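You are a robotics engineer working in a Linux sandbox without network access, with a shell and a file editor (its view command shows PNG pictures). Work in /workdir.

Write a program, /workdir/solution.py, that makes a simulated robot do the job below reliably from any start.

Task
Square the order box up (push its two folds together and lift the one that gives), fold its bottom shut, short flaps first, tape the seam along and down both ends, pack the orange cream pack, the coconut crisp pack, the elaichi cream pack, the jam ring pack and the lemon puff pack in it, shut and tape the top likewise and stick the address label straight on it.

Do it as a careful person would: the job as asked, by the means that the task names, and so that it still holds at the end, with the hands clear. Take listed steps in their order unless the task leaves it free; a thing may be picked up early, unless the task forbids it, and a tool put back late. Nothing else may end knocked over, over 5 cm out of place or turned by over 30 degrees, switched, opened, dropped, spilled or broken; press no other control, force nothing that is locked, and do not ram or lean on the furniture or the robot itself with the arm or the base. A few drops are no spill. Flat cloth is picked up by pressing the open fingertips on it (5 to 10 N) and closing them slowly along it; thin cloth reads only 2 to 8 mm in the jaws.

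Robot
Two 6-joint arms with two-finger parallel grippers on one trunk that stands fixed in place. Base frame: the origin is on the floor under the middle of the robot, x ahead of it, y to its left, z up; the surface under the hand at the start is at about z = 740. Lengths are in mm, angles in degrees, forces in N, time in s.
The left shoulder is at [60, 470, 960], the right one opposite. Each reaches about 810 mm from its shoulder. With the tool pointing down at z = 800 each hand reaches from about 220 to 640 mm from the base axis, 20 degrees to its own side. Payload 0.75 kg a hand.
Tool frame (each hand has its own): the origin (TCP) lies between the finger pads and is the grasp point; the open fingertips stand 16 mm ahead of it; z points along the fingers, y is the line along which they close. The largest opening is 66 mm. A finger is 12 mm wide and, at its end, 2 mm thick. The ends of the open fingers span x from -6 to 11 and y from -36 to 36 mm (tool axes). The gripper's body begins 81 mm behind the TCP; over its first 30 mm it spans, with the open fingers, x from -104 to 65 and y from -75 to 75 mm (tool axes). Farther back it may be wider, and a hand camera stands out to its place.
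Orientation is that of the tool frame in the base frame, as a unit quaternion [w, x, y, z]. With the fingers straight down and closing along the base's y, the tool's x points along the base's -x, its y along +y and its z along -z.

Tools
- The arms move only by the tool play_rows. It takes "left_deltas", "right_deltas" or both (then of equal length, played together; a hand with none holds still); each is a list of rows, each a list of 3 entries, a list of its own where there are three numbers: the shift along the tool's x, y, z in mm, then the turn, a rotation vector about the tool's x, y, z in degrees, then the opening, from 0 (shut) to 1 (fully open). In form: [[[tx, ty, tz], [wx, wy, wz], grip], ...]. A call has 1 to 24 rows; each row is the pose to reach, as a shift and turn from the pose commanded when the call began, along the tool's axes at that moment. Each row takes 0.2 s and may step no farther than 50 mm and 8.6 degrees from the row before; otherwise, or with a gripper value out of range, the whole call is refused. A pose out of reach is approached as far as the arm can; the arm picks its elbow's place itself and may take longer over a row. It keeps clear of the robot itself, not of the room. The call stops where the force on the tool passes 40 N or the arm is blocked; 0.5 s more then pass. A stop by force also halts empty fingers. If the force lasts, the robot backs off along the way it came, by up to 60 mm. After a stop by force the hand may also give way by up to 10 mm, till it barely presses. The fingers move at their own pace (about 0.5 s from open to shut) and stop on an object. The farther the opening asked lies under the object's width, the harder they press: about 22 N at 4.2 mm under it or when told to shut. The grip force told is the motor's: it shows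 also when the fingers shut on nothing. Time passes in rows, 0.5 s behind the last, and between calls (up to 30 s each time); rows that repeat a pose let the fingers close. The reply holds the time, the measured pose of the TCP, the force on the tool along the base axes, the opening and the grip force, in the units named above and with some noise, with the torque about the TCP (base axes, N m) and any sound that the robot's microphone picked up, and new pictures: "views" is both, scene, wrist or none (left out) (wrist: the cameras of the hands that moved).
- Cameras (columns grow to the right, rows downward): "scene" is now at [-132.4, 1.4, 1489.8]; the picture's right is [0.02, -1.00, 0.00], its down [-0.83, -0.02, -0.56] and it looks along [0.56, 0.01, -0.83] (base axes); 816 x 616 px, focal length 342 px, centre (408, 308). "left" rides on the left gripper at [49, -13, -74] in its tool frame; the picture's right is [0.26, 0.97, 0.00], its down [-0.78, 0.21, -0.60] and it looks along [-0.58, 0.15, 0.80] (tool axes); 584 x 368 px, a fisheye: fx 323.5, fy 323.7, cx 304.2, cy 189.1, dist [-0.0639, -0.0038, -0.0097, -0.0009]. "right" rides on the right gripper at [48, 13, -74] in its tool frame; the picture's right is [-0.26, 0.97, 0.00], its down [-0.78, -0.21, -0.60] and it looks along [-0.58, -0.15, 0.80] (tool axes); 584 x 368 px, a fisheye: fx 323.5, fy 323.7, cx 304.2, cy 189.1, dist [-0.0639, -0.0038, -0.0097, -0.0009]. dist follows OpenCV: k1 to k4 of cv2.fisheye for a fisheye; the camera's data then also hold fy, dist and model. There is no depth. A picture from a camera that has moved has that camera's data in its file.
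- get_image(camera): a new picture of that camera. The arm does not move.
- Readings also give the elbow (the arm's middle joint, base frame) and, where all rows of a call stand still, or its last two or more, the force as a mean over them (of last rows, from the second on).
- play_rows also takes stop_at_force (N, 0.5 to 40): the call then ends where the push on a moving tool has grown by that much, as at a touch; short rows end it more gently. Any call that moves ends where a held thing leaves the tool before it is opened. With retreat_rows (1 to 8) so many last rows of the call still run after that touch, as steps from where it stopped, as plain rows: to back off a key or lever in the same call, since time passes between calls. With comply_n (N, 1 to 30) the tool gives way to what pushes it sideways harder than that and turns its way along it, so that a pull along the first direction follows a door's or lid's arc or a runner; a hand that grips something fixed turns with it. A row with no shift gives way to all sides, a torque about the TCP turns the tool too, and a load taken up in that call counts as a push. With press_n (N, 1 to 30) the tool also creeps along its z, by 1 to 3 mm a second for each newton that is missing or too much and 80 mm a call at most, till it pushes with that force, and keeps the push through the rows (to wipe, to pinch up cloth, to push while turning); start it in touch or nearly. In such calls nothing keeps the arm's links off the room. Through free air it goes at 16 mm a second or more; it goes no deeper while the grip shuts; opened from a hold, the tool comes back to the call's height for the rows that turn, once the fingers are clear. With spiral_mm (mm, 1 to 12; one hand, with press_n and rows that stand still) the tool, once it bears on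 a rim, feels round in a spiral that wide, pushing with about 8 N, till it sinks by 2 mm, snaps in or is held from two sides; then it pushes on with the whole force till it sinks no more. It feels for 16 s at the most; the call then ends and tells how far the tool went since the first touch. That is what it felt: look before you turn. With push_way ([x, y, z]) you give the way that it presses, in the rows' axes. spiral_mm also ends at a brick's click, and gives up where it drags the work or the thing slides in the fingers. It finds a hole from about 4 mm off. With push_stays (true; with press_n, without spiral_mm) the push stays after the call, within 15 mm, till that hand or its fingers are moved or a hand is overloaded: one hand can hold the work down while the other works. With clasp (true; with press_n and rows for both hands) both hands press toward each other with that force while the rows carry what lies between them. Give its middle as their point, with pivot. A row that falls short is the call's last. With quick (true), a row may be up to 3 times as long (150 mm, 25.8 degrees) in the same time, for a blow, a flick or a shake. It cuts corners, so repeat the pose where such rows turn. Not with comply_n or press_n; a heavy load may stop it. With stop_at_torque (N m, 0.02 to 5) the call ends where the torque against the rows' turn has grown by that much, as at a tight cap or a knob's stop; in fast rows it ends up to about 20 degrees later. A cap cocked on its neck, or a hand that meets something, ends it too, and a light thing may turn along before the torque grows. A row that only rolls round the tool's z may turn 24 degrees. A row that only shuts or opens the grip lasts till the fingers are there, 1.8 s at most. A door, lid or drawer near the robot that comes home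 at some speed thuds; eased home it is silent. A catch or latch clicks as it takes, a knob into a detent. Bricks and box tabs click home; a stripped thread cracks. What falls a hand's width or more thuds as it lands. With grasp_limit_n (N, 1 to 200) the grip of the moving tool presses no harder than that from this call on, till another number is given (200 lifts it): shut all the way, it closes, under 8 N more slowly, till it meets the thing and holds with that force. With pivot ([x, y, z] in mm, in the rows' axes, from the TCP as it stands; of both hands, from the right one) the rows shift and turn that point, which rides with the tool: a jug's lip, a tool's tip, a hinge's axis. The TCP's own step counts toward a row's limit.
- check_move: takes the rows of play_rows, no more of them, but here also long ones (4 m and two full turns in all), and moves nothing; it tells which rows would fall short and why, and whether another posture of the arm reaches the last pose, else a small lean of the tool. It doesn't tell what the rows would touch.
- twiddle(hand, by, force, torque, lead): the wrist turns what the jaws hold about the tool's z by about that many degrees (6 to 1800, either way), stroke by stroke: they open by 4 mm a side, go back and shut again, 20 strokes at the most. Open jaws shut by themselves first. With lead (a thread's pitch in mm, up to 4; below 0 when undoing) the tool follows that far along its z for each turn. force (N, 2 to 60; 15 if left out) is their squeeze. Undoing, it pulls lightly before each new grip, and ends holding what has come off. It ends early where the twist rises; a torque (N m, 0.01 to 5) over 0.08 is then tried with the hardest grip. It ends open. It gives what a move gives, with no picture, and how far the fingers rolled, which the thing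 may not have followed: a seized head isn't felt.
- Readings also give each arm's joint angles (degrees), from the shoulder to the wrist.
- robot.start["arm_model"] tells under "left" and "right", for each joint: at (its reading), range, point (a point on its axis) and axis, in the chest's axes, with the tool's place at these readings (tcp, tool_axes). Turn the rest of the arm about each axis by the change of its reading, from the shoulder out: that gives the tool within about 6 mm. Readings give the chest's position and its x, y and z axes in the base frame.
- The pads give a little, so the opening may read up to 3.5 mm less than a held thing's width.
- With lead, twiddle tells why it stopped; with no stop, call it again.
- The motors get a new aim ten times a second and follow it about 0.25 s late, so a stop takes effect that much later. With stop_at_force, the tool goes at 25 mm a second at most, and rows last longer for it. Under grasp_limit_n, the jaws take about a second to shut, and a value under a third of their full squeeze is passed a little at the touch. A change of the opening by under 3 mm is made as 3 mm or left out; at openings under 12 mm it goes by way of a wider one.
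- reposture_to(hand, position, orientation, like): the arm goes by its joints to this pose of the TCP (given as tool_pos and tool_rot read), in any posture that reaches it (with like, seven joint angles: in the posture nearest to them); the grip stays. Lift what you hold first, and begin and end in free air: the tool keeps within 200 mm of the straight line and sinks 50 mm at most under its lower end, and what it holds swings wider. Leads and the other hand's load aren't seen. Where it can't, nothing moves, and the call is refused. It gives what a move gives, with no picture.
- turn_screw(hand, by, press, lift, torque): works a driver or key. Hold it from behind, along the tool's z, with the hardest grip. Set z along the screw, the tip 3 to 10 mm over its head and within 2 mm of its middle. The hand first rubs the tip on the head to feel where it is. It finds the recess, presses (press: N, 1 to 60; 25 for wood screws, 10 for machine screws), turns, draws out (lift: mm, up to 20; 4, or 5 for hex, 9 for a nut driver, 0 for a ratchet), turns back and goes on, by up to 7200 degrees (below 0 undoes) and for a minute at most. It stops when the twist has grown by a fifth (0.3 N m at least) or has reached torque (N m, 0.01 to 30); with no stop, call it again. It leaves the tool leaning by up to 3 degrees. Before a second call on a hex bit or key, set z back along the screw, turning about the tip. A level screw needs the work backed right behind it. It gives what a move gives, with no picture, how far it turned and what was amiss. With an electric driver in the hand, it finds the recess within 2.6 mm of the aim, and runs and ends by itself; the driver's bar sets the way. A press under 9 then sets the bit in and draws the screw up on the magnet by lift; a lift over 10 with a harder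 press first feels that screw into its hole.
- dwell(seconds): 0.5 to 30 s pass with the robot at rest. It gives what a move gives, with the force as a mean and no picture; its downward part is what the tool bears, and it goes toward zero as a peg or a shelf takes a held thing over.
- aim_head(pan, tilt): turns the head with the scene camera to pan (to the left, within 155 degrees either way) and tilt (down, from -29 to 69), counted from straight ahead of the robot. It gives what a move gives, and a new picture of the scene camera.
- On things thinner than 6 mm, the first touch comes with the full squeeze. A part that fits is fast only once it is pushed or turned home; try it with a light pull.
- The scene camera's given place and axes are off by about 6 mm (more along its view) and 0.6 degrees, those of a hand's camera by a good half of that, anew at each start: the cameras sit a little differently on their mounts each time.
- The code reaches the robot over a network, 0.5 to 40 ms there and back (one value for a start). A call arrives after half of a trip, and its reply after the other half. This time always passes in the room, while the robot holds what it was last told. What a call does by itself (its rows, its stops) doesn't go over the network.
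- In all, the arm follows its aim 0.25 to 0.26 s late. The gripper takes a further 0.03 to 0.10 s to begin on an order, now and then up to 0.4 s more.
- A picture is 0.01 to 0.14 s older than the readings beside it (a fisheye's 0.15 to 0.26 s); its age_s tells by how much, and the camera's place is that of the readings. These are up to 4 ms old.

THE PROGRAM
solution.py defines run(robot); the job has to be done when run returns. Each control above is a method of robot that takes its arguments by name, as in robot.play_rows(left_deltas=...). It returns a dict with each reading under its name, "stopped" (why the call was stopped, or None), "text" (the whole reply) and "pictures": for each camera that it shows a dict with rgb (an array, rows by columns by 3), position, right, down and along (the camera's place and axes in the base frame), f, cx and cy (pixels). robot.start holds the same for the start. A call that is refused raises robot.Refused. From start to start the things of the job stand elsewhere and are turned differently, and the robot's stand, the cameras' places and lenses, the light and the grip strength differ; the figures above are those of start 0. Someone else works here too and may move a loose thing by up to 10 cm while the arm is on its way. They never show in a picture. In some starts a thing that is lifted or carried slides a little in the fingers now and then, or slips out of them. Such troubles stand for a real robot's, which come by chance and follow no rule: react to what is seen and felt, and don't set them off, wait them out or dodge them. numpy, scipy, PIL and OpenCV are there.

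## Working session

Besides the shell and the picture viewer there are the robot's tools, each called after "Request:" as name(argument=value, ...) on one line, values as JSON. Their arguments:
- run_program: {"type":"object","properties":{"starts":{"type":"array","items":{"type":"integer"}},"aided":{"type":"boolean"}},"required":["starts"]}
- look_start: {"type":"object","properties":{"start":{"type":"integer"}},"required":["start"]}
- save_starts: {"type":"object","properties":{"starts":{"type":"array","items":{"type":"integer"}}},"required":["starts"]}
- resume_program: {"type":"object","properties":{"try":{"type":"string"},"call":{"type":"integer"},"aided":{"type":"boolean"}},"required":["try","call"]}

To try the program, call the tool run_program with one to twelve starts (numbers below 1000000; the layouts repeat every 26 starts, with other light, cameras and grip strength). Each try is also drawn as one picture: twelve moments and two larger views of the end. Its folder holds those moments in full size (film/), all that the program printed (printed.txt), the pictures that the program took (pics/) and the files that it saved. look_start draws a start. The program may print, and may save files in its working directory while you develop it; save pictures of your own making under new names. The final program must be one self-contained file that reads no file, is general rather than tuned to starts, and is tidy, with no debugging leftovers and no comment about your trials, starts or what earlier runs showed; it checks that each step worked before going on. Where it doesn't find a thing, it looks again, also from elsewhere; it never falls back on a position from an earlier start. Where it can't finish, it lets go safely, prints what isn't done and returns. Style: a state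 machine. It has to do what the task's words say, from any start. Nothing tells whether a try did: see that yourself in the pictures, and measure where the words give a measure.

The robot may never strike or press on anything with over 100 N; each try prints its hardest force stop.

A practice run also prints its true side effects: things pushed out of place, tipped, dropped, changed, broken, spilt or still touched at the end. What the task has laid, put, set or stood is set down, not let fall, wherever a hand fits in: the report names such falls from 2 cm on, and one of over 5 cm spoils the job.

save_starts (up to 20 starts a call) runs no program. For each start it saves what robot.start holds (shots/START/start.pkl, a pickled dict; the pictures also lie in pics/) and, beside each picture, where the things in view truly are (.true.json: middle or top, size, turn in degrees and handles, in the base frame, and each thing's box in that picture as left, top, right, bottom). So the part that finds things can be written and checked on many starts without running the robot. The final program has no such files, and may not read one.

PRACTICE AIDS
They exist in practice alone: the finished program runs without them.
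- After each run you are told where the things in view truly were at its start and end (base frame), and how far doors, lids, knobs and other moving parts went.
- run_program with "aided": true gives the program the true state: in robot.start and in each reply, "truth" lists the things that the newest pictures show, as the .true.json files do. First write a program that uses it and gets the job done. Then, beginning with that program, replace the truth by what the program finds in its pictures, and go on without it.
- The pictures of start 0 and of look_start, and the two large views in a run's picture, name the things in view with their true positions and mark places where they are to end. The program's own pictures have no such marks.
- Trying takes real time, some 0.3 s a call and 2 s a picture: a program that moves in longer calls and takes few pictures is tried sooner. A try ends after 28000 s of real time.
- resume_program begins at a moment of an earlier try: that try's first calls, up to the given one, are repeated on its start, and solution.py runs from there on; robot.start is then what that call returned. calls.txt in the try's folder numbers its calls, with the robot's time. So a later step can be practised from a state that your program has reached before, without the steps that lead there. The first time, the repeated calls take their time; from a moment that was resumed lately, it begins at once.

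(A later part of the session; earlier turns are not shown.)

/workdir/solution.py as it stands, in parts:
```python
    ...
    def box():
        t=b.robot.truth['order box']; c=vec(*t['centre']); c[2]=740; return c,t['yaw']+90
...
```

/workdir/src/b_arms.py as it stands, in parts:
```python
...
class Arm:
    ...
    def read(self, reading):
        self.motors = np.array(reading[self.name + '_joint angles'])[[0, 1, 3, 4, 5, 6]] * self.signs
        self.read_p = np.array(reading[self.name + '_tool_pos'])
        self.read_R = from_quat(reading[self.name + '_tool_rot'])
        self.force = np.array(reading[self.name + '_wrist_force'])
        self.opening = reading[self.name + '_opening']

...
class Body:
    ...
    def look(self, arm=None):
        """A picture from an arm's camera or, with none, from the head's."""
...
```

```bash
cd /workdir && ls && cat solution.py && cat tap.py
```

```text
__pycache__
build.sh
cams.py
dev.py
last
last.sh
lib.py
pics
recal.py
runs
sfm.py
shots
solution.py
src
start0
tap.py
tmp
tools_m.py
import sys; sys.path.insert(0,'/workdir')
from tap import *
def run(robot):
    b=restore(robot,'020_start1',63); L,R=b.arms; O=np.zeros(3); VERB[0]=False
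    def box():
        t=b.robot.truth['order box']; c=vec(*t['centre']); c[2]=740; return c,t['yaw']+90
    def both(*W,**k): b.move({L:[w[0] for w in W],R:[w[1] for w in W]},**k)
    def show(): say(b.robot.n,armstr(L),armstr(R),b.robot.now['left wall']['now'],b.robot.now['order box']['centre'],b.robot.now['order box']['tilt'])
    c,yaw=box(); ex,ey,_=turn(Z*yaw).T
    RL=lambda a: frame(-Z*cosd(a)-ey*sind(a),-ex); RR=lambda a: frame(-Z*cosd(a)+ey*sind(a),ex)
    def at(th,f,s=0,aL=0,aR=0,out=0):
        p=c+ey*(130-s); d=-ey*(260+180*cosd(th))+Z*176*(sind(th)-sind(2)); u=unit(d); k=8+4*sind(th)+out
        return tip(p+ey*k+Z*3,RL(aL),.8,u*f),tip(p+d-ey*k+Z*3,RR(aR),.8,-u*f)
    def sweep(a0,a1,**k):
        n=int(max(abs(a1[0]-a0[0])/3,abs(a1[2]-a0[2])/10))+2; both(*[at(*v) for v in np.linspace(a0,a1,n)[1:]],**k); show()
    both(at(2,0,out=10),step=10); both(at(2,0),at(2,5),step=5); show()
    for f in(6,9,12,15,18,22):
        both(at(2,f),at(5,f),wait=2); show()
        if b.robot.now['left wall']['now']>4: break
        both(at(2,f))
    K=[(5,f,0,0,0),(10,f,0,0,0),(20,8,0,0,5),(40,5,0,10,15),(60,4,0,20,25),(70,4,140,20,30),(90,4,140,43,35)]
    for k0,k1 in zip(K,K[1:]): sweep(k0,k1)
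    b.look()
    k=K[-1]
    for k1 in((60,0,140,43,35),(90,4,140,43,35),(103,5,140,43,35),(60,0,140,43,35)):
        sweep(k,k1); k=k1
    b.look()
"""development tap around the robot: log, pictures, truth, snapshots"""
import os,sys,pickle,builtins,time
os.environ.setdefault('OMP_NUM_THREADS','1')
from lib import *
np.set_printoptions(precision=1,suppress=True,linewidth=220)
_out=[None]
def say(*a):
    builtins.print(*a,file=_out[0] or sys.stdout,flush=True)
class Tap:
    def __init__(s,robot,n=0):
        _out[0]=open('out.txt','w'); s.robot=robot; s.Refused=robot.Refused; s.start=robot.start; s.n=n; s.truth={}; s.now={}; s.log=open('log.pkl','wb'); s.take('start',{},robot.start)
    def take(s,name,k,r):
        if r.get('truth'): s.now={t['name'].replace('order box ',''):t for t in r['truth']}; s.truth.update(s.now)
        for c,d in (r.get('pictures') or {}).items():
            os.makedirs('p',exist_ok=True); cv2.imwrite(f'p/{s.n:03d}_{c}.png',d['rgb'][...,::-1])
        s.reply=r
        rr={a:b for a,b in r.items() if a not in('pictures','text')}; rr['pictures']={c:{a:b for a,b in d.items() if a!='rgb'} for c,d in (r.get('pictures') or {}).items()}
        pickle.dump(dict(n=s.n,name=name,k=k,r=rr),s.log); s.log.flush()
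    def __getattr__(s,name):
        def f(**k):
            try: r=getattr(s.robot,name)(**k)
            except s.Refused as e: say('REFUSED',name,e); raise
            s.n+=1; s.take(name,k,r); return r
        return f
def readlog(run):
    f=open(f'/workdir/runs/{run}/log.pkl','rb'); L=[]
    while True:
        try: L.append(pickle.load(f))
        except EOFError: return L
SHOWQ=[False]
def I(v): return '('+' '.join(str(int(round(x))) for x in v)+')'
def armstr(a):
    p,R=a.pose; return f'{a.name[0].upper()}{I(p)} lag{I(a.lag)} push{I(a.felt)} F{I(a.force)} o{a.opening:.0f}'+(f' q{I(a.q)}' if SHOWQ[0] else '')
def extra(r):
    return {k:v for k,v in r.items() if k not in('text','pictures','truth','time','stopped','taken','arm_model') and not k.startswith(('left_','right_','chest','head')) and 'joints allow' not in k and 'stops so' not in k} or ''
VERB=[True]
def auto(body):
    t=body.robot; body.robot=None; os.makedirs('snap',exist_ok=True); f=f'snap/{t.n}.pkl'; pickle.dump(body,open(f,'wb')); body.robot=t
def _wrap():
    play,swing,look=Body._play,Body.swing,Body.look
    def _play(s,plans,options):
        st=play(s,plans,options)
        if VERB[0] or st: say(s.robot.n,' | '.join(armstr(a) for a in plans),(st or '')[:90],extra(s.robot.reply))
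        auto(s); return st
    def _swing(s,arm,q):
        try: swing(s,arm,q); auto(s)
        finally:
            if VERB[0]: say(s.robot.n,'swing',armstr(arm),(s.robot.reply['stopped'] or '')[:90],extra(s.robot.reply))
    def _look(s,arm=None):
        v=look(s,arm); v.n=s.robot.n; d={k:x for k,x in v.__dict__.items() if k not in('rgb','arm')}; d['name']=arm.name if arm else 'scene'; d['truth']=s.robot.now
        pickle.dump(d,open(f'p/{v.n:03d}_{d["name"]}.pkl','wb'))
        if VERB[0]: say(v.n,'look',d['name'])
        auto(s); return v
    Body._play,Body.swing,Body.look=_play,_swing,_look
_wrap()
def loadview(f):
    f=f[:-4] if f[-4]=='.' else f
    v=View.__new__(View); v.__dict__.update(pickle.load(open(f+'.pkl','rb'))); v.rgb=cv2.imread(f+'.png')[...,::-1].copy(); v.arm=None; return v
def snap(obj,body,tag=''):
    """save state at the current call number"""
    t=body.robot; body.robot=None; os.makedirs('snap',exist_ok=True); pickle.dump(obj,open(f'snap/{t.n}.pkl','wb')); body.robot=t; say('--- SNAP',t.n,tag)
def restore(robot,run,n):
    obj=pickle.load(open(f'/workdir/runs/{run}/snap/{n}.pkl','rb')); body=obj if isinstance(obj,Body) else obj.body; body.robot=Tap(robot,n)
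    for a in body.arms:
        a.__dict__.setdefault('push',np.zeros(3)); a.__dict__.setdefault('contact',TIP*Z)
    return obj
def angles(b):
    T=b.robot.now
    say('   ANG',' '.join(f"{''.join(w[0] for w in n.split())}={t['now']:.3g}" for n,t in sorted(T.items()) if 'now' in t),'| box',*[T.get('order box',{}).get(k) for k in('centre','yaw','tilt')])
def tell(b,*names):
    for n,t in b.robot.now.items():
        if any(k in n for k in names): say('   T',n,{k:v for k,v in t.items() if k not in('name','box','moves','shut_open')})
def save(f,im): cv2.imwrite(f,np.ascontiguousarray(im[...,::-1]))
def tip(p,R,g=None,f=None): return (p-TIP*R[:,2],R,g,f)
def lookpose(arm,target,direction,dist,up=Z):
    s=-arm.side; cam=vec(48.5,13*s,-74); al=unit([-0.58,-0.15*s,0.8]); dn=unit([-0.78,-0.21*s,-0.6])
    R=frame(direction,up)@frame(al,dn).T
    return np.array(target)-unit(direction)*dist-R@cam,R
def best(arm,p,R):
    qs=[q for q in postures(arm.shoulder,p,R) if joint_room(q)>4]
    if not qs: raise Trouble(f'no posture {p}')
    return max(qs,key=lambda q:q[4])
def ortho(v,o,ex,ey,xr,yr,s=2.0,grid=20):
    xs=np.arange(xr[0],xr[1],1/s); ys=np.arange(yr[0],yr[1],1/s)
    u=v.pixel(o+xs[None,:,None]*ex+ys[:,None,None]*ey).astype(np.float32); im=cv2.remap(v.rgb,u[...,0],u[...,1],cv2.INTER_CUBIC)
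    if grid:
        gx=range(int(np.ceil(xr[0]/grid))*grid,int(xr[1]),grid); gy=range(int(np.ceil(yr[0]/grid))*grid,int(yr[1]),grid)
        for x in gx:
            for y in gy: cv2.circle(im,(int((x-xr[0])*s),int((y-yr[0])*s)),1,(0,255,255),-1)
            if x%(2*grid)==0: cv2.putText(im,str(x),(int((x-xr[0])*s)-8,10),0,0.35,(0,255,255),1)
        for y in gy:
            if y%(2*grid)==0: cv2.putText(im,str(y),(0,int((y-yr[0])*s)+4),0,0.35,(0,255,255),1)
    return im
```

```bash
cd /workdir && cat src/a_geom.py src/b_arms.py
```

```text
import cv2
import numpy as np
from scipy.optimize import least_squares
from scipy.spatial.transform import Rotation

X, Y, Z = np.eye(3)
TABLE = 740.0


class Trouble(Exception):
    """A step did not give the result that it should have."""


# ---------------------------------------------------------------- geometry

def vec(*values):
    return np.array(values, float)


def unit(v):
    return np.asarray(v, float) / np.linalg.norm(v)


def sind(a):
    return np.sin(np.radians(a))


def cosd(a):
    return np.cos(np.radians(a))


def wrap(a, period=360.0):
    return (a + period / 2) % period - period / 2


def heading(v):
    return np.degrees(np.arctan2(v[1], v[0]))


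def turn(v):
    """Rotation matrix of a rotation vector in degrees."""
    return cv2.Rodrigues(np.radians(np.asarray(v, float)))[0]


def turn_of(R):
    return np.degrees(Rotation.from_matrix(R).as_rotvec())


def frame(z, y):
    """Tool axes from the way the fingers point and the line they close along."""
    z = unit(z)
    y = unit(y - z * (y @ z))
    return np.column_stack([np.cross(y, z), y, z])


def from_quat(q):
    return Rotation.from_quat([q[1], q[2], q[3], q[0]]).as_matrix()


def to_quat(R):
    x, y, z, w = Rotation.from_matrix(R).as_quat().tolist()
    return [w, x, y, z]


# -------------------------------------------------------------- kinematics
# Joints: waist, shoulder, elbow, forearm roll, wrist pitch, wrist roll.

UPPER_ARM, FOREARM, HAND, ELBOW_CRANK = 305.9, 300.0, 200.0, 11.25
JOINT_LOW = vec(-175, -104, 2, -175, -105, -175)
JOINT_HIGH = vec(175, 70, 178, 175, 126, 175)


def chain(shoulder, q):
    """Tool position and axes, and a point and the axis of each joint."""
    waist = turn(Z * q[0])
    elbow = shoulder + waist @ vec(sind(q[1] + ELBOW_CRANK), 0, cosd(q[1] + ELBOW_CRANK)) * UPPER_ARM
    fore = waist @ turn(Y * (q[1] + q[2] - 90))
    wrist = elbow + FOREARM * fore[:, 0]
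    rolled = fore @ turn(X * q[3])
    hand = rolled @ turn(Y * q[4]) @ turn(X * q[5])
    R = np.column_stack([-hand[:, 2], hand[:, 1], hand[:, 0]])
    points = np.array([shoulder, shoulder, elbow, wrist, wrist, wrist])
    axes = np.array([Z, waist[:, 1], waist[:, 1], fore[:, 0], rolled[:, 1], hand[:, 0]])
    return wrist + HAND * R[:, 2], R, points, axes


def jacobian(shoulder, q, at):
    """Shift of a point (mm) and turn (degrees) for a degree of each joint."""
    _, _, points, axes = chain(shoulder, q)
    return np.vstack([np.radians(np.cross(axes, at - points)).T, axes.T])


def postures(shoulder, p, R):
    """Both wrist postures that give a tool pose; none if it is out of reach."""
    w = p - HAND * R[:, 2] - shoulder
    d = np.linalg.norm(w)
    if not 60 < d < UPPER_ARM + FOREARM - 0.5:
        return []
    lift = np.degrees(np.arccos((UPPER_ARM ** 2 + d * d - FOREARM ** 2) / (2 * UPPER_ARM * d)))
    bend = np.degrees(np.arccos((d * d - UPPER_ARM ** 2 - FOREARM ** 2) / (2 * UPPER_ARM * FOREARM)))
    arm = [heading(w), np.degrees(np.arctan2(np.hypot(w[0], w[1]), w[2])) - lift - ELBOW_CRANK, bend + ELBOW_CRANK]
    fore = turn(Z * arm[0]) @ turn(Y * (arm[1] + arm[2] - 90))
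    M = fore.T @ np.column_stack([R[:, 2], R[:, 1], -R[:, 0]])
    a, b, c = np.degrees([np.arctan2(M[1, 0], -M[2, 0]), np.arccos(np.clip(M[0, 0], -1, 1)),
                          np.arctan2(M[0, 1], M[0, 2])])
    return [vec(*arm, a, b, c), vec(*arm, wrap(a + 180), -b, wrap(c + 180))]


def joint_room(q):
    """Degrees left to the nearest joint limit."""
    return min((q - JOINT_LOW).min(), (JOINT_HIGH - q).min())


# ----------------------------------------------------------------- cameras

class View:
    """A picture with the pose and the lens of the camera that took it."""

    def __init__(self, picture):
        self.rgb = picture['rgb']
        self.p = np.array(picture['position'], float)
        u, _, vt = np.linalg.svd(np.column_stack([picture['right'], picture['down'], picture['along']]))
        self.R = u @ vt
        self.focal = vec(picture['f'], picture.get('fy', picture['f']))
        self.centre = vec(picture['cx'], picture['cy'])
        self.dist = picture.get('dist')

    def _stretch(self, angle):
        a2, k = angle * angle, self.dist
        return 1 + a2 * (k[0] + a2 * (k[1] + a2 * (k[2] + a2 * k[3])))

    def pixel(self, points):
        q = (np.asarray(points, float) - self.p) @ self.R
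        if self.dist is None:
            return q[..., :2] / np.maximum(q[..., 2:], 1.0) * self.focal + self.centre
        r = np.hypot(q[..., 0], q[..., 1]) + 1e-9
        angle = np.arctan2(r, q[..., 2])
        scale = angle * self._stretch(np.minimum(angle, 1.15)) / r
        return q[..., :2] * scale[..., None] * self.focal + self.centre

    def ray(self, pixels):
        m = (np.asarray(pixels, float) - self.centre) / self.focal
        if self.dist is None:
            q = np.concatenate([m, np.ones_like(m[..., :1])], -1)
        else:
            r = np.linalg.norm(m, axis=-1, keepdims=True) + 1e-9
            angle = r
            for _ in range(10):
                angle = r / self._stretch(np.minimum(angle, 1.15))
            q = np.concatenate([m / r * np.sin(angle), np.cos(angle)], -1)
        q = q @ self.R.T
        return q / np.linalg.norm(q, axis=-1, keepdims=True)

    def on_level(self, pixels, z):
        d = self.ray(pixels)
        return self.p + d * (z - self.p[2]) / d[..., 2:]


# -------------------------------------------------------------------- arms

TIP = 16.0                                              # fingertips ahead of the TCP
SAG = vec(0, 0.15, -0.10, 0, 0, 0)                      # motors rest this far off their aim ...
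SAG_PER_NM = vec(0, 0.145, 0.155, 0.45, 0.30, 0.5)      # ... and this much more under load
GIVE_PER_NM = vec(0.8, 0.21, 0.25, 0.9, 0.45, 4.5)       # what they give to a push on the tool
DRAG = vec(0.08, 0.20, 0.14, 0.17, 0.25, 0.30)          # friction makes them trail by this ...
DRAG_PER_NM = vec(0, 0.085, 0.105, 0.40, 0.05, 0.3)     # ... and by this much more under load


class Arm:
    """One arm. Poses are true ones: joint offsets, sag and friction are allowed for here."""

    def __init__(self, name, reading):
        self.name = name
        self.side = 1 if name == 'left' else -1
        self.signs = vec(-1, 1, 1, -1, 1, -1) if name == 'left' else np.ones(6)
        self.shoulder = np.array(reading['chest position']) + reading['arm_model'][name]['point'][1]
        self.offset = np.zeros(6)
        self.mount = (np.zeros(3), np.eye(3))
        self.way = np.zeros(6)
        self.load = (0.0, np.zeros(3))
        self.push = np.zeros(3)
        self.contact = TIP * Z
        self.read(reading)
        self.grip = min(1.0, self.opening / 66)
        self.aim = (self.read_p, self.read_R)
        self.goal_q = self.q

    def read(self, reading):
        self.motors = np.array(reading[self.name + '_joint angles'])[[0, 1, 3, 4, 5, 6]] * self.signs
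        self.read_p = np.array(reading[self.name + '_tool_pos'])
        self.read_R = from_quat(reading[self.name + '_tool_rot'])
        self.force = np.array(reading[self.name + '_wrist_force'])
        self.opening = reading[self.name + '_opening']

    @property
    def q(self):
        return self.motors + self.offset

    @property
    def pose(self):
        """Where the tool is."""
        p, R = chain(self.shoulder, self.q)[:2]
        p0, R0 = chain(self.shoulder, self.motors)[:2]
        return self.read_p + p - p0, R @ R0.T @ self.read_R

    @property
    def goal(self):
        """Where the tool was last sent."""
        return chain(self.shoulder, self.goal_q)[:2]

    @property
    def lag(self):
        """How far the tool is held off its goal."""
        return self.pose[0] - self.goal[0]

    def solve(self, p, R, near=None):
        """The joint angles for a pose that lie nearest to the given ones."""
        near = self.goal_q if near is None else near
        found = postures(self.shoulder, p, R)
        if not found:
            raise Trouble(f'the {self.name} arm cannot reach {np.round(p)}')
        return min(found, key=lambda q: np.abs(q - near).sum())

    def torque(self, q):
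        """What the weight of the arm and its load puts on each joint (N m)."""
        p, R, points, axes = chain(self.shoulder, q)
        shoulder, elbow, wrist = points[1:4]
        weights = [((shoulder + elbow) / 2, 7.8, 2), (elbow + 0.35 * (wrist - elbow), 3.1, 3),
                   (elbow + 0.8 * (wrist - elbow), 3.9, 4), (wrist + 40 * R[:, 2], 1.2, 5),
                   (wrist + 100 * R[:, 2] - 10 * R[:, 0], 6.4, 6), (p + R @ self.load[1], self.load[0], 6)]
        torque = np.zeros(6)
        for at, newtons, joints in weights:
            torque[:joints] += newtons / 1000 * (np.cross(at - points, -Z) * axes).sum(1)[:joints]
        return torque

    def give(self, q):
        """How the joints yield (degrees) to a newton along each axis at the point of contact."""
        p, R, points, axes = chain(self.shoulder, q)
        return GIVE_PER_NM[:, None] * np.cross(axes, p + R @ self.contact - points) / 1000

    @property
    def felt(self):
        """The force with which the tool pushes, from how far the joints are held off their aim."""
        give, off = self.give(self.q), self.q - self.goal_q
        trust = 1 / vec(0.1, 0.2, 0.2, 0.3, 0.25, 0.5)
        return self.push - np.linalg.lstsq(give * trust[:, None], off * trust, rcond=None)[0]

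    def command(self, q, way, push):
        """The pose to command so that the joints, moving this way, rest at q and push with this force."""
        torque = self.torque(q)
        lead = (DRAG + DRAG_PER_NM * np.abs(torque)) * way - SAG - SAG_PER_NM * torque + self.give(q) @ push
        return chain(self.shoulder, q - self.offset + lead)[:2]

    def plan(self, path):
        """Rows (joints, way, commanded pose, grip, push) along a path of (position, axes, grip, push)."""
        q, way, rows = self.goal_q, self.way, []
        for p, R, grip, push in path:
            new = self.solve(p, R, q)
            if joint_room(new - self.offset) < 1 or np.abs(new - q).max() > 60:
                raise Trouble(f'the {self.name} arm has no posture for {np.round(p)}')
            q, way = new, np.clip(way + (new - q) / 0.15, -1, 1)
            rows.append((q, way, self.command(q, way, push), grip, push))
        return rows


class Body:
    """The robot: both arms and the cameras."""

    def __init__(self, robot):
        self.robot = robot
        self.left, self.right = self.arms = Arm('left', robot.start), Arm('right', robot.start)
        self.head_shift, self.head_turn = np.zeros(3), np.eye(3)

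    def call(self, name, **arguments):
        try:
            reply = getattr(self.robot, name)(**arguments)
        except self.robot.Refused as refusal:
            raise Trouble(f'{name} was refused: {refusal}') from None
        if 'left_tool_pos' in reply:
            for arm in self.arms:
                arm.read(reply)
        return reply

    def look(self, arm=None):
        """A picture from an arm's camera or, with none, from the head's."""
        name = arm.name if arm else 'scene'
        self.call('dwell', seconds=0.5)
        view = View(self.call('get_image', camera=name)['pictures'][name])
        view.arm = arm
        if arm is None:
            view.p, view.R = view.p + self.head_shift, self.head_turn @ view.R
        else:
            p, view.tool = arm.pose
            to_true = view.tool @ arm.read_R.T
            view.p = p + to_true @ (view.p - arm.read_p) + view.tool @ arm.mount[0]
            view.R = view.tool @ arm.mount[1] @ arm.read_R.T @ view.R
            view.q = arm.q
        return view

    def swing(self, arm, q):
        """Takes an arm through free air to these joint angles."""
        way = np.clip(arm.way + (q - arm.q) / 0.15, -1, 1)
        p, R = arm.command(q, way, np.zeros(3))
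        like = np.insert((q - arm.offset) * arm.signs, 2, 0.0)
        reply = self.call('reposture_to', hand=arm.name, position=p.tolist(), orientation=to_quat(R),
                          like=like.tolist())
        arm.goal_q, arm.way, arm.aim, arm.push = q, way, (p, R), np.zeros(3)
        if reply['stopped']:
            arm.goal_q, arm.aim = arm.q, (arm.read_p, arm.read_R)
            raise Trouble(f'the {arm.name} arm was stopped on its way')

    def move(self, routes, step=30.0, spin=6.0, wait=0, **options):
        """Moves arms in step along their lists of (position, axes, grip, push); None keeps a value.

        Returns why the move was stopped, or None."""
        paths = {arm: [(*arm.goal, arm.grip, arm.push)] for arm in routes}
        for i in range(max(map(len, routes.values()))):
            legs, count = {}, 1
            for arm, route in routes.items():
                old = paths[arm][-1]
                new = tuple(route[min(i, len(route) - 1)]) + (None,) * 3
                p, R, grip, push = (was if now is None else now for was, now in zip(old, new))
                shift, twist, more = p - old[0], turn_of(old[1].T @ R), push - old[3]
                legs[arm] = (old, shift, twist, grip, more)
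                count = max(count, np.linalg.norm(shift) / step + np.linalg.norm(more) / 3,
                            np.linalg.norm(twist) / spin + np.linalg.norm(more) / 10)
            count = int(np.ceil(count - 1e-6))
            for arm, (old, shift, twist, grip, more) in legs.items():
                paths[arm] += [(old[0] + shift * k / count, old[1] @ turn(twist * k / count), grip,
                                old[3] + more * k / count) for k in range(1, count + 1)]
        plans = {arm: arm.plan(path[1:] + path[-1:] * wait) for arm, path in paths.items()}
        for first in range(0, len(next(iter(plans.values()))), 24):
            stopped = self._play({arm: rows[first:first + 24] for arm, rows in plans.items()}, options)
            if stopped:
                return stopped
        return None

    def _play(self, plans, options):
        deltas = {arm.name + '_deltas': [[(arm.aim[1].T @ (p - arm.aim[0])).tolist(),
                                          turn_of(arm.aim[1].T @ R).tolist(), float(grip)]
                                         for _, _, (p, R), grip, _ in rows] for arm, rows in plans.items()}
        stopped = self.call('play_rows', **deltas, **options)['stopped']
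        for arm, rows in plans.items():
            if stopped:
                _, arm.way, _, arm.grip, _ = min(rows, key=lambda row: np.abs(row[0] - arm.q).sum())
                arm.goal_q, arm.aim, arm.push = arm.q, (arm.read_p, arm.read_R), np.zeros(3)
            else:
                arm.goal_q, arm.way, arm.aim, arm.grip, arm.push = rows[-1]
        return stopped

    def go(self, arm, *route, **options):
        return self.move({arm: route}, **options)
```

```bash
cd /workdir && cat src/c_calib.py && cat tmp/lay.py | head -30 && cat last.sh && ls runs
```

```text
# ------------------------------------------------------------- calibration

LABEL_LEVEL = TABLE + 75
REST = {'left': vec(14, -29, 110, 0, 99, 14), 'right': vec(-14, -29, 110, 0, 99, -14)}
SURVEY = {'left': [(-30, -22, 123, -6, 63, -62), (-57, -10, 104, 20, 69, -150), (-43, 35, 35, 11, 64, -135),
                   (-44, 38, 70, 17, 112, -45), (-18, 4, 132, 140, 27, -24), (-66, 19, 115, 68, 68, 120),
                   (-37, 18, 70, 14, 60, 89), (2, 8, 120, -72, 57, 30)],
          'right': [(21, -24, 126, 35, 44, 23), (18, 10, 117, 79, 33, -17), (36, 52, 60, 92, 38, -20),
                    (50, 58, 25, -16, 77, 20), (74, 60, 37, -72, 102, -25), (72, 21, 92, -28, 36, -3),
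                    (18, 7, 87, -6, 42, -150), (7, 29, 72, 51, 89, 19)]}


def finger_mask(views):
    """True where the pictures of one hand show the room and not its own fingers."""
    bright = np.percentile([view.rgb.max(2) for view in views], 70, axis=0)
    return cv2.erode((bright > 0.5 * np.median(bright[:120, 200:400])).astype(np.uint8), np.ones((9, 9))) > 0


def match_features(views, masks):
    """Each view's key points, and the pairs of them that look alike in two views."""
    sift = cv2.SIFT_create(1500, contrastThreshold=0.012)
    pixels, looks, pairs = [], [], {}
    for view, mask in zip(views, masks):
        keys, look = sift.detectAndCompute(cv2.cvtColor(view.rgb, cv2.COLOR_RGB2GRAY), mask)
        if look is None or len(keys) < 10:
            raise Trouble('a camera shows nothing')
        pixels.append(np.array([key.pt for key in keys]) - 0.25)
        looks.append(np.sqrt(look / look.sum(1, keepdims=True)))
    for i in range(len(views)):
        for j in range(i):
            likeness = looks[i] @ looks[j].T
            rows, best = np.arange(len(likeness)), likeness.argmax(1)
            first = likeness[rows, best]
            mutual = likeness.max(0)[best] == first
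            likeness[rows, best] = 0
            good = mutual & (1 - first < 0.6 * (1 - likeness.max(1)))
            pairs[i, j] = np.column_stack([rows[good], best[good]])
    return pixels, pairs


def triangulate(origins, rays):
    across = np.eye(3) - rays[:, :, None] * rays[:, None, :]
    return np.linalg.solve(across.sum(0) + 1e-9 * np.eye(3), np.einsum('nij,nj->i', across, origins))


def landmarks(views, pixels, pairs, gate):
    """Points seen in several views whose rays meet within the gate (degrees), and their sightings."""
    rays = [view.ray(p) for view, p in zip(views, pixels)]
    groups = {}
    for (i, j), found in pairs.items():
        normal = np.cross(views[j].p - views[i].p, rays[i][found[:, 0]])
        miss = np.abs((normal * rays[j][found[:, 1]]).sum(1)) / np.linalg.norm(normal, axis=1)
        for a, b in found[miss < sind(gate)].tolist():
            one, other = groups.get((i, a), {i: a}), groups.get((j, b), {j: b})
            if not one.keys() & other.keys():
                joined = {**one, **other}
                groups.update({key: joined for key in joined.items()})
    points, sightings = [], []
    for group in {id(group): group for group in groups.values()}.values():
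        origins = np.array([views[i].p for i in group])
        ways = np.array([rays[i][k] for i, k in group.items()])
        if len(group) < (3 if gate > 1 else 2) or np.ptp(ways, axis=0).max() < 0.12:
            continue
        point = triangulate(origins, ways)
        cosine = ((point - origins) * ways).sum(1) / np.linalg.norm(point - origins, axis=1)
        if cosine.min() > cosd(gate) and TABLE - 30 < point[2] < TABLE + 350 and 150 < point[0] < 1100:
            sightings += [(i, len(points), *pixels[i][k]) for i, k in group.items()]
            points.append(point)
    return np.array(points), np.array(sightings)


def adjust(views, shifts, prior, points, sightings, on_label):
    """Bundle adjustment; moves the views and returns their summed shifts and each sighting's miss."""
    seen_by, which = sightings[:, :2].astype(int).T
    count = len(views)
    for _ in range(8):
        miss, by_point = np.zeros((len(which), 2)), np.zeros((len(which), 2, 3))
        for i, view in enumerate(views):
            own = seen_by == i
            at = view.pixel(points[which[own]])
            miss[own] = at - sightings[own, 2:]
            by_point[own] = np.stack([view.pixel(points[which[own]] + 0.01 * e) - at for e in np.eye(3)], 2) * 100
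        lever = points[which] - np.array([view.p for view in views])[seen_by]
        by_view = np.concatenate([-by_point, np.radians(np.cross(by_point, lever[:, None]))], 2)
        size = np.linalg.norm(miss, axis=1)
        weight = 2 / (1 + (size / max(0.5, 1.5 * np.median(size))) ** 2)
        view_rows = np.zeros((len(which), 2, count, 6))
        view_rows[np.arange(len(which)), :, seen_by] = by_view
        view_rows = view_rows.reshape(len(which), 2, -1)
        full = np.concatenate([by_point, view_rows, miss[..., None]], 2) * np.sqrt(weight)[:, None, None]
        blocks = np.zeros((len(points), 3, full.shape[2]))
        np.add.at(blocks, which, np.einsum('nai,naj->nij', full[..., :3], full))
        blocks[on_label, 2, 2] += 0.3
        blocks[on_label, 2, -1] += 0.3 * np.clip(points[on_label, 2] - LABEL_LEVEL, -5, 5)
        solved = np.linalg.solve(blocks[..., :3] + 1e-4 * np.eye(3), blocks[..., 3:])
        flat = full[..., 3:].reshape(2 * len(which), -1)
        normal = flat.T @ flat - blocks[..., 3:].reshape(-1, 6 * count + 1).T @ solved.reshape(-1, 6 * count + 1)
        change = -np.linalg.solve(normal[:-1, :-1] + prior, normal[:-1, -1] + prior @ shifts)
        points = points - solved @ np.append(change, 1)
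        shifts = shifts + change
        for view, step in zip(views, change.reshape(-1, 6)):
            view.p, view.R = view.p + step[:3], turn(step[3:]) @ view.R
    return shifts, size


def calibrate(body, views, label):
    """Finds the joint offsets and how the cameras sit from overlapping pictures of the table."""
    for arm in body.arms:
        arm.clear = finger_mask([view for view in views if view.arm is arm])
    spread = np.concatenate([vec(1, 1, 1, 2.5, 1.5, 1.5, 2.5, 2.5, 2.5, 0.35, 0.35, 0.35)] * 2
                            + [vec(6, 6, 8, 0.6, 0.6, 0.6)]) ** 2
    model, loose = np.zeros((6 * len(views), 30)), np.eye(6 * len(views)) * 1e-3
    for i, view in enumerate(views):
        rows = slice(6 * i, 6 * i + 6)
        if view.arm is None:
            model[rows, 24:] = np.eye(6)
        else:
            first = 12 * body.arms.index(view.arm)
            joints = jacobian(view.arm.shoulder, view.q, view.p)
            model[rows, first:first + 12] = np.hstack([joints, np.kron(np.eye(2), view.tool)])
            loose[rows, rows] += joints * vec(0.03, 0.03, 0.03, 0.05, 0.05, 0.05) ** 2 @ joints.T
    prior = np.linalg.inv(model * spread @ model.T + loose)
    pixels, pairs = match_features(views, [view.arm and view.arm.clear.astype(np.uint8) for view in views])
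    shifts = np.zeros(6 * len(views))
    for gate in (5.0, 1.5, 0.5, 0.4):
        points, sightings = landmarks(views, pixels, pairs, gate)
        if len(points) < 40:
            raise Trouble('too few landmarks to calibrate on')
        on_label = (np.abs(points - label) < (45, 30, 8)).all(1) & (gate < 1)
        shifts, miss = adjust(views, shifts, prior, points, sightings, on_label)
    found = spread * (model.T @ prior @ shifts)
    for arm, own in zip(body.arms, found[:24].reshape(2, 12)):
        arm.offset, arm.goal_q = arm.offset + own[:6], arm.goal_q + own[:6]
        arm.mount = (arm.mount[0] + own[6:9], turn(own[9:]) @ arm.mount[1])
    body.head_shift, body.head_turn = body.head_shift + found[24:27], turn(found[27:]) @ body.head_turn
    return np.bincount(sightings[miss < 1.5, 0].astype(int), minlength=len(views))
import sys; sys.path.insert(0,'/workdir')
from tap import *
import glob,json
LAY={}
for s in range(20):
    T={}
    for f in glob.glob(f'/workdir/shots/{s}/pics/*.true.json'): T.update({t['name']:t for t in json.load(open(f))['things']})
    for f in glob.glob(f'/workdir/runs/010_start{s}/log.pkl'):
        for e in pickle.load(open(f,'rb')): T.update({t['name']:t for t in e['r'].get('truth') or []})
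    LAY[s]=T
if __name__=='__main__':
  for s,T in LAY.items():
    if 'order box' not in T: continue
    t=T['order box']; c=vec(*t['centre']); B=turn(Z*(t['yaw']+90)); o=f"{s:2d} box {c[:2]} {t['yaw']+90:4.0f}"
    if 'red tape gun' in T:
        g=T['red tape gun']; G=turn(Z*g['yaw']); roll=B.T@(g['centre']+G@vec(34,7.5,0)-c); hd=B.T@(g['centre']+G@vec(-153,-6,0)-c); rl=B.T@(g['centre']+G@vec(141,-50,0)-c)
        o+=f" gun {g['centre'][:2]} {g['yaw']:4.0f} roll x {roll[0]:4.0f} gap {-310-roll[1]-55:4.0f} handle gap {-310-hd[1]:4.0f} roller {-310-rl[1]-12:4.0f}"
    if 'order tray' in T:
        r=T['order tray']; o+=f" tray {r['centre'][:2]} {r['yaw']+90:3.0f} gap {(B.T@(vec(*r['centre'])-c))[1]-130-85:3.0f}"
    if 'address label' in T: o+=f" label {T['address label']['centre'][:2]} {T['address label']['yaw']}"
    print(o)
#!/bin/bash
# prints printed.txt of the newest run and montages its pictures: last.sh [cols scale glob]
D=$(ls -d /workdir/runs/* | tail -1); ln -sfn $D /workdir/last; echo $D; cut -c1-${W:-260} $D/printed.txt $D/out.txt | tail -${N:-80}
002_start1
003_start5
004_start5
005_start5
006_start5
007_start5
008_start5
009_start5
010_start0
010_start1
010_start10
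010_start11
010_start12
010_start2
010_start3
010_start4
010_start6
010_start7
010_start8
010_start9
011_start1
012_start1
013_start1
014_start1
014_start2
014_start27
014_start5
015_start1
016_start1
017_start1
018_start1
019_start1
020_start1
021_start1
022_start1
```

View /workdir/start0/pics/000_scene.png

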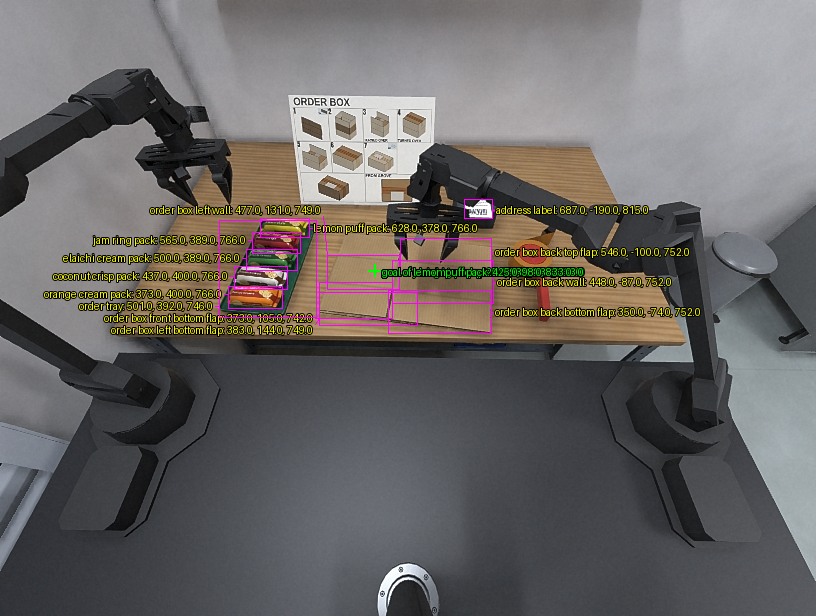

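```bash
cd /workdir && python - <<'E'
s=open('solution.py').read()
s=s.replace("    def box():\n","    b.look()\n    def box():\n")
s=s.replace("b.robot.now['left wall']['now'],b.robot.now['order box']['centre'],b.robot.now['order box']['tilt']","b.robot.now['left wall']['now'],b.robot.now.get('order box',{}).get('centre'),b.robot.now.get('order box',{}).get('tilt')")
s=s.replace("t=b.robot.truth['order box']; c=vec(*t['centre']); c[2]=740; return c,t['yaw']+90","return vec(414,95,740),2")
open('solution.py','w').write(s)
E
cat runs/021_start1/out.txt | cut -c1-220 | tail -20
```

```text
VARIANT 20 0 4
65 L(410 239 758) lag(1 2 0) push(-1 -6 1) F(-2 8 3) o53 R(426 -224 760) lag(0 -2 0) push(0 7 -1) F(-2 -9 1) o53 2.0 [414.0, 96.0, 742.0] 0
66 L(411 239 758) lag(2 1 0) push(-2 -11 2) F(-2 14 4) o53 R(426 -224 760) lag(1 -2 0) push(-1 13 1) F(-1 -15 1) o53 2.0 [414.0, 96.0, 742.0] 0
67 L(412 235 760) lag(3 -3 2) push(-2 -16 1) F(-2 18 8) o53 R(426 -223 760) lag(1 -1 0) push(-1 18 1) F(0 -20 0) o53 2.0 [414.0, 97.0, 742.0] 0
68 L(412 234 760) lag(3 -3 2) push(-2 -15 0) F(-4 18 8) o53 R(427 -222 765) lag(2 0 0) push(-3 17 2) F(3 -17 -3) o53 2.0 [415.0, 97.0, 743.0] 1
69 L(412 234 761) lag(3 -4 3) push(-3 -15 0) F(-3 17 8) o53 R(428 -222 770) lag(3 0 0) push(-4 16 3) F(2 -17 -3) o53 2.0 [416.0, 97.0, 745.0] 1
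VARIANT 11 11 4
72 L(410 240 758) lag(0 1 0) push(0 -6 1) F(-2 8 1) o53 R(426 -222 759) lag(0 -1 0) push(0 6 0) F(-3 -8 1) o53 2.0 [416.0, 99.0, 742.0] 0
73 L(411 240 758) lag(1 1 -1) push(0 -12 1) F(-1 14 1) o53 R(426 -222 760) lag(0 -1 0) push(0 12 1) F(-3 -14 -1) o53 2.0 [416.0, 99.0, 742.0] 0
74 L(411 240 758) lag(1 1 0) push(-1 -17 3) F(-2 20 0) o53 R(426 -222 760) lag(0 -1 0) push(-1 18 0) F(-1 -21 0) o53 2.0 [417.0, 99.0, 742.0] 0
75 L(411 240 758) lag(1 1 0) push(-1 -17 3) F(-1 20 1) o53 R(426 -222 763) lag(0 -1 -1) push(-1 18 3) F(0 -20 -4) o53 2.0 [417.0, 99.0, 743.0] 1
76 L(411 240 758) lag(1 1 -1) push(-1 -17 3) F(-1 20 0) o53 R(426 -221 768) lag(0 0 -2) push(-2 18 2) F(1 -20 -3) o53 2.0 [417.0, 99.0, 745.0] 1
VARIANT 0 0 3
79 L(411 239 759) lag(0 2 0) push(1 -7 -2) F(-2 8 0) o53 R(435 -219 758) lag(1 -3 -1) push(0 7 1) F(-2 -9 1) o53 2.0 [418.0, 101.0, 742.0] 0
80 L(411 239 759) lag(1 2 0) push(1 -13 -1) F(-3 16 0) o53 R(436 -219 758) lag(1 -3 -1) push(-1 13 0) F(0 -15 0) o53 2.0 [418.0, 101.0, 742.0] 0
81 L(412 239 759) lag(1 2 0) push(1 -19 0) F(-3 22 0) o53 R(436 -219 759) lag(1 -2 0) push(-2 18 1) F(-2 -23 1) o53 2.1 [419.0, 101.0, 742.0] 0
82 L(412 239 759) lag(1 2 0) push(1 -19 0) F(-3 22 1) o53 R(436 -219 764) lag(2 -2 0) push(-2 18 1) F(2 -21 -2) o53 3.6 [419.0, 100.0, 742.0] 0
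83 L(412 239 759) lag(1 2 0) push(1 -19 0) F(-3 22 1) o53 R(436 -219 769) lag(2 -2 0) push(-3 18 1) F(0 -21 -2) o53 5.3 [419.0, 100.0, 742.0] 0
```

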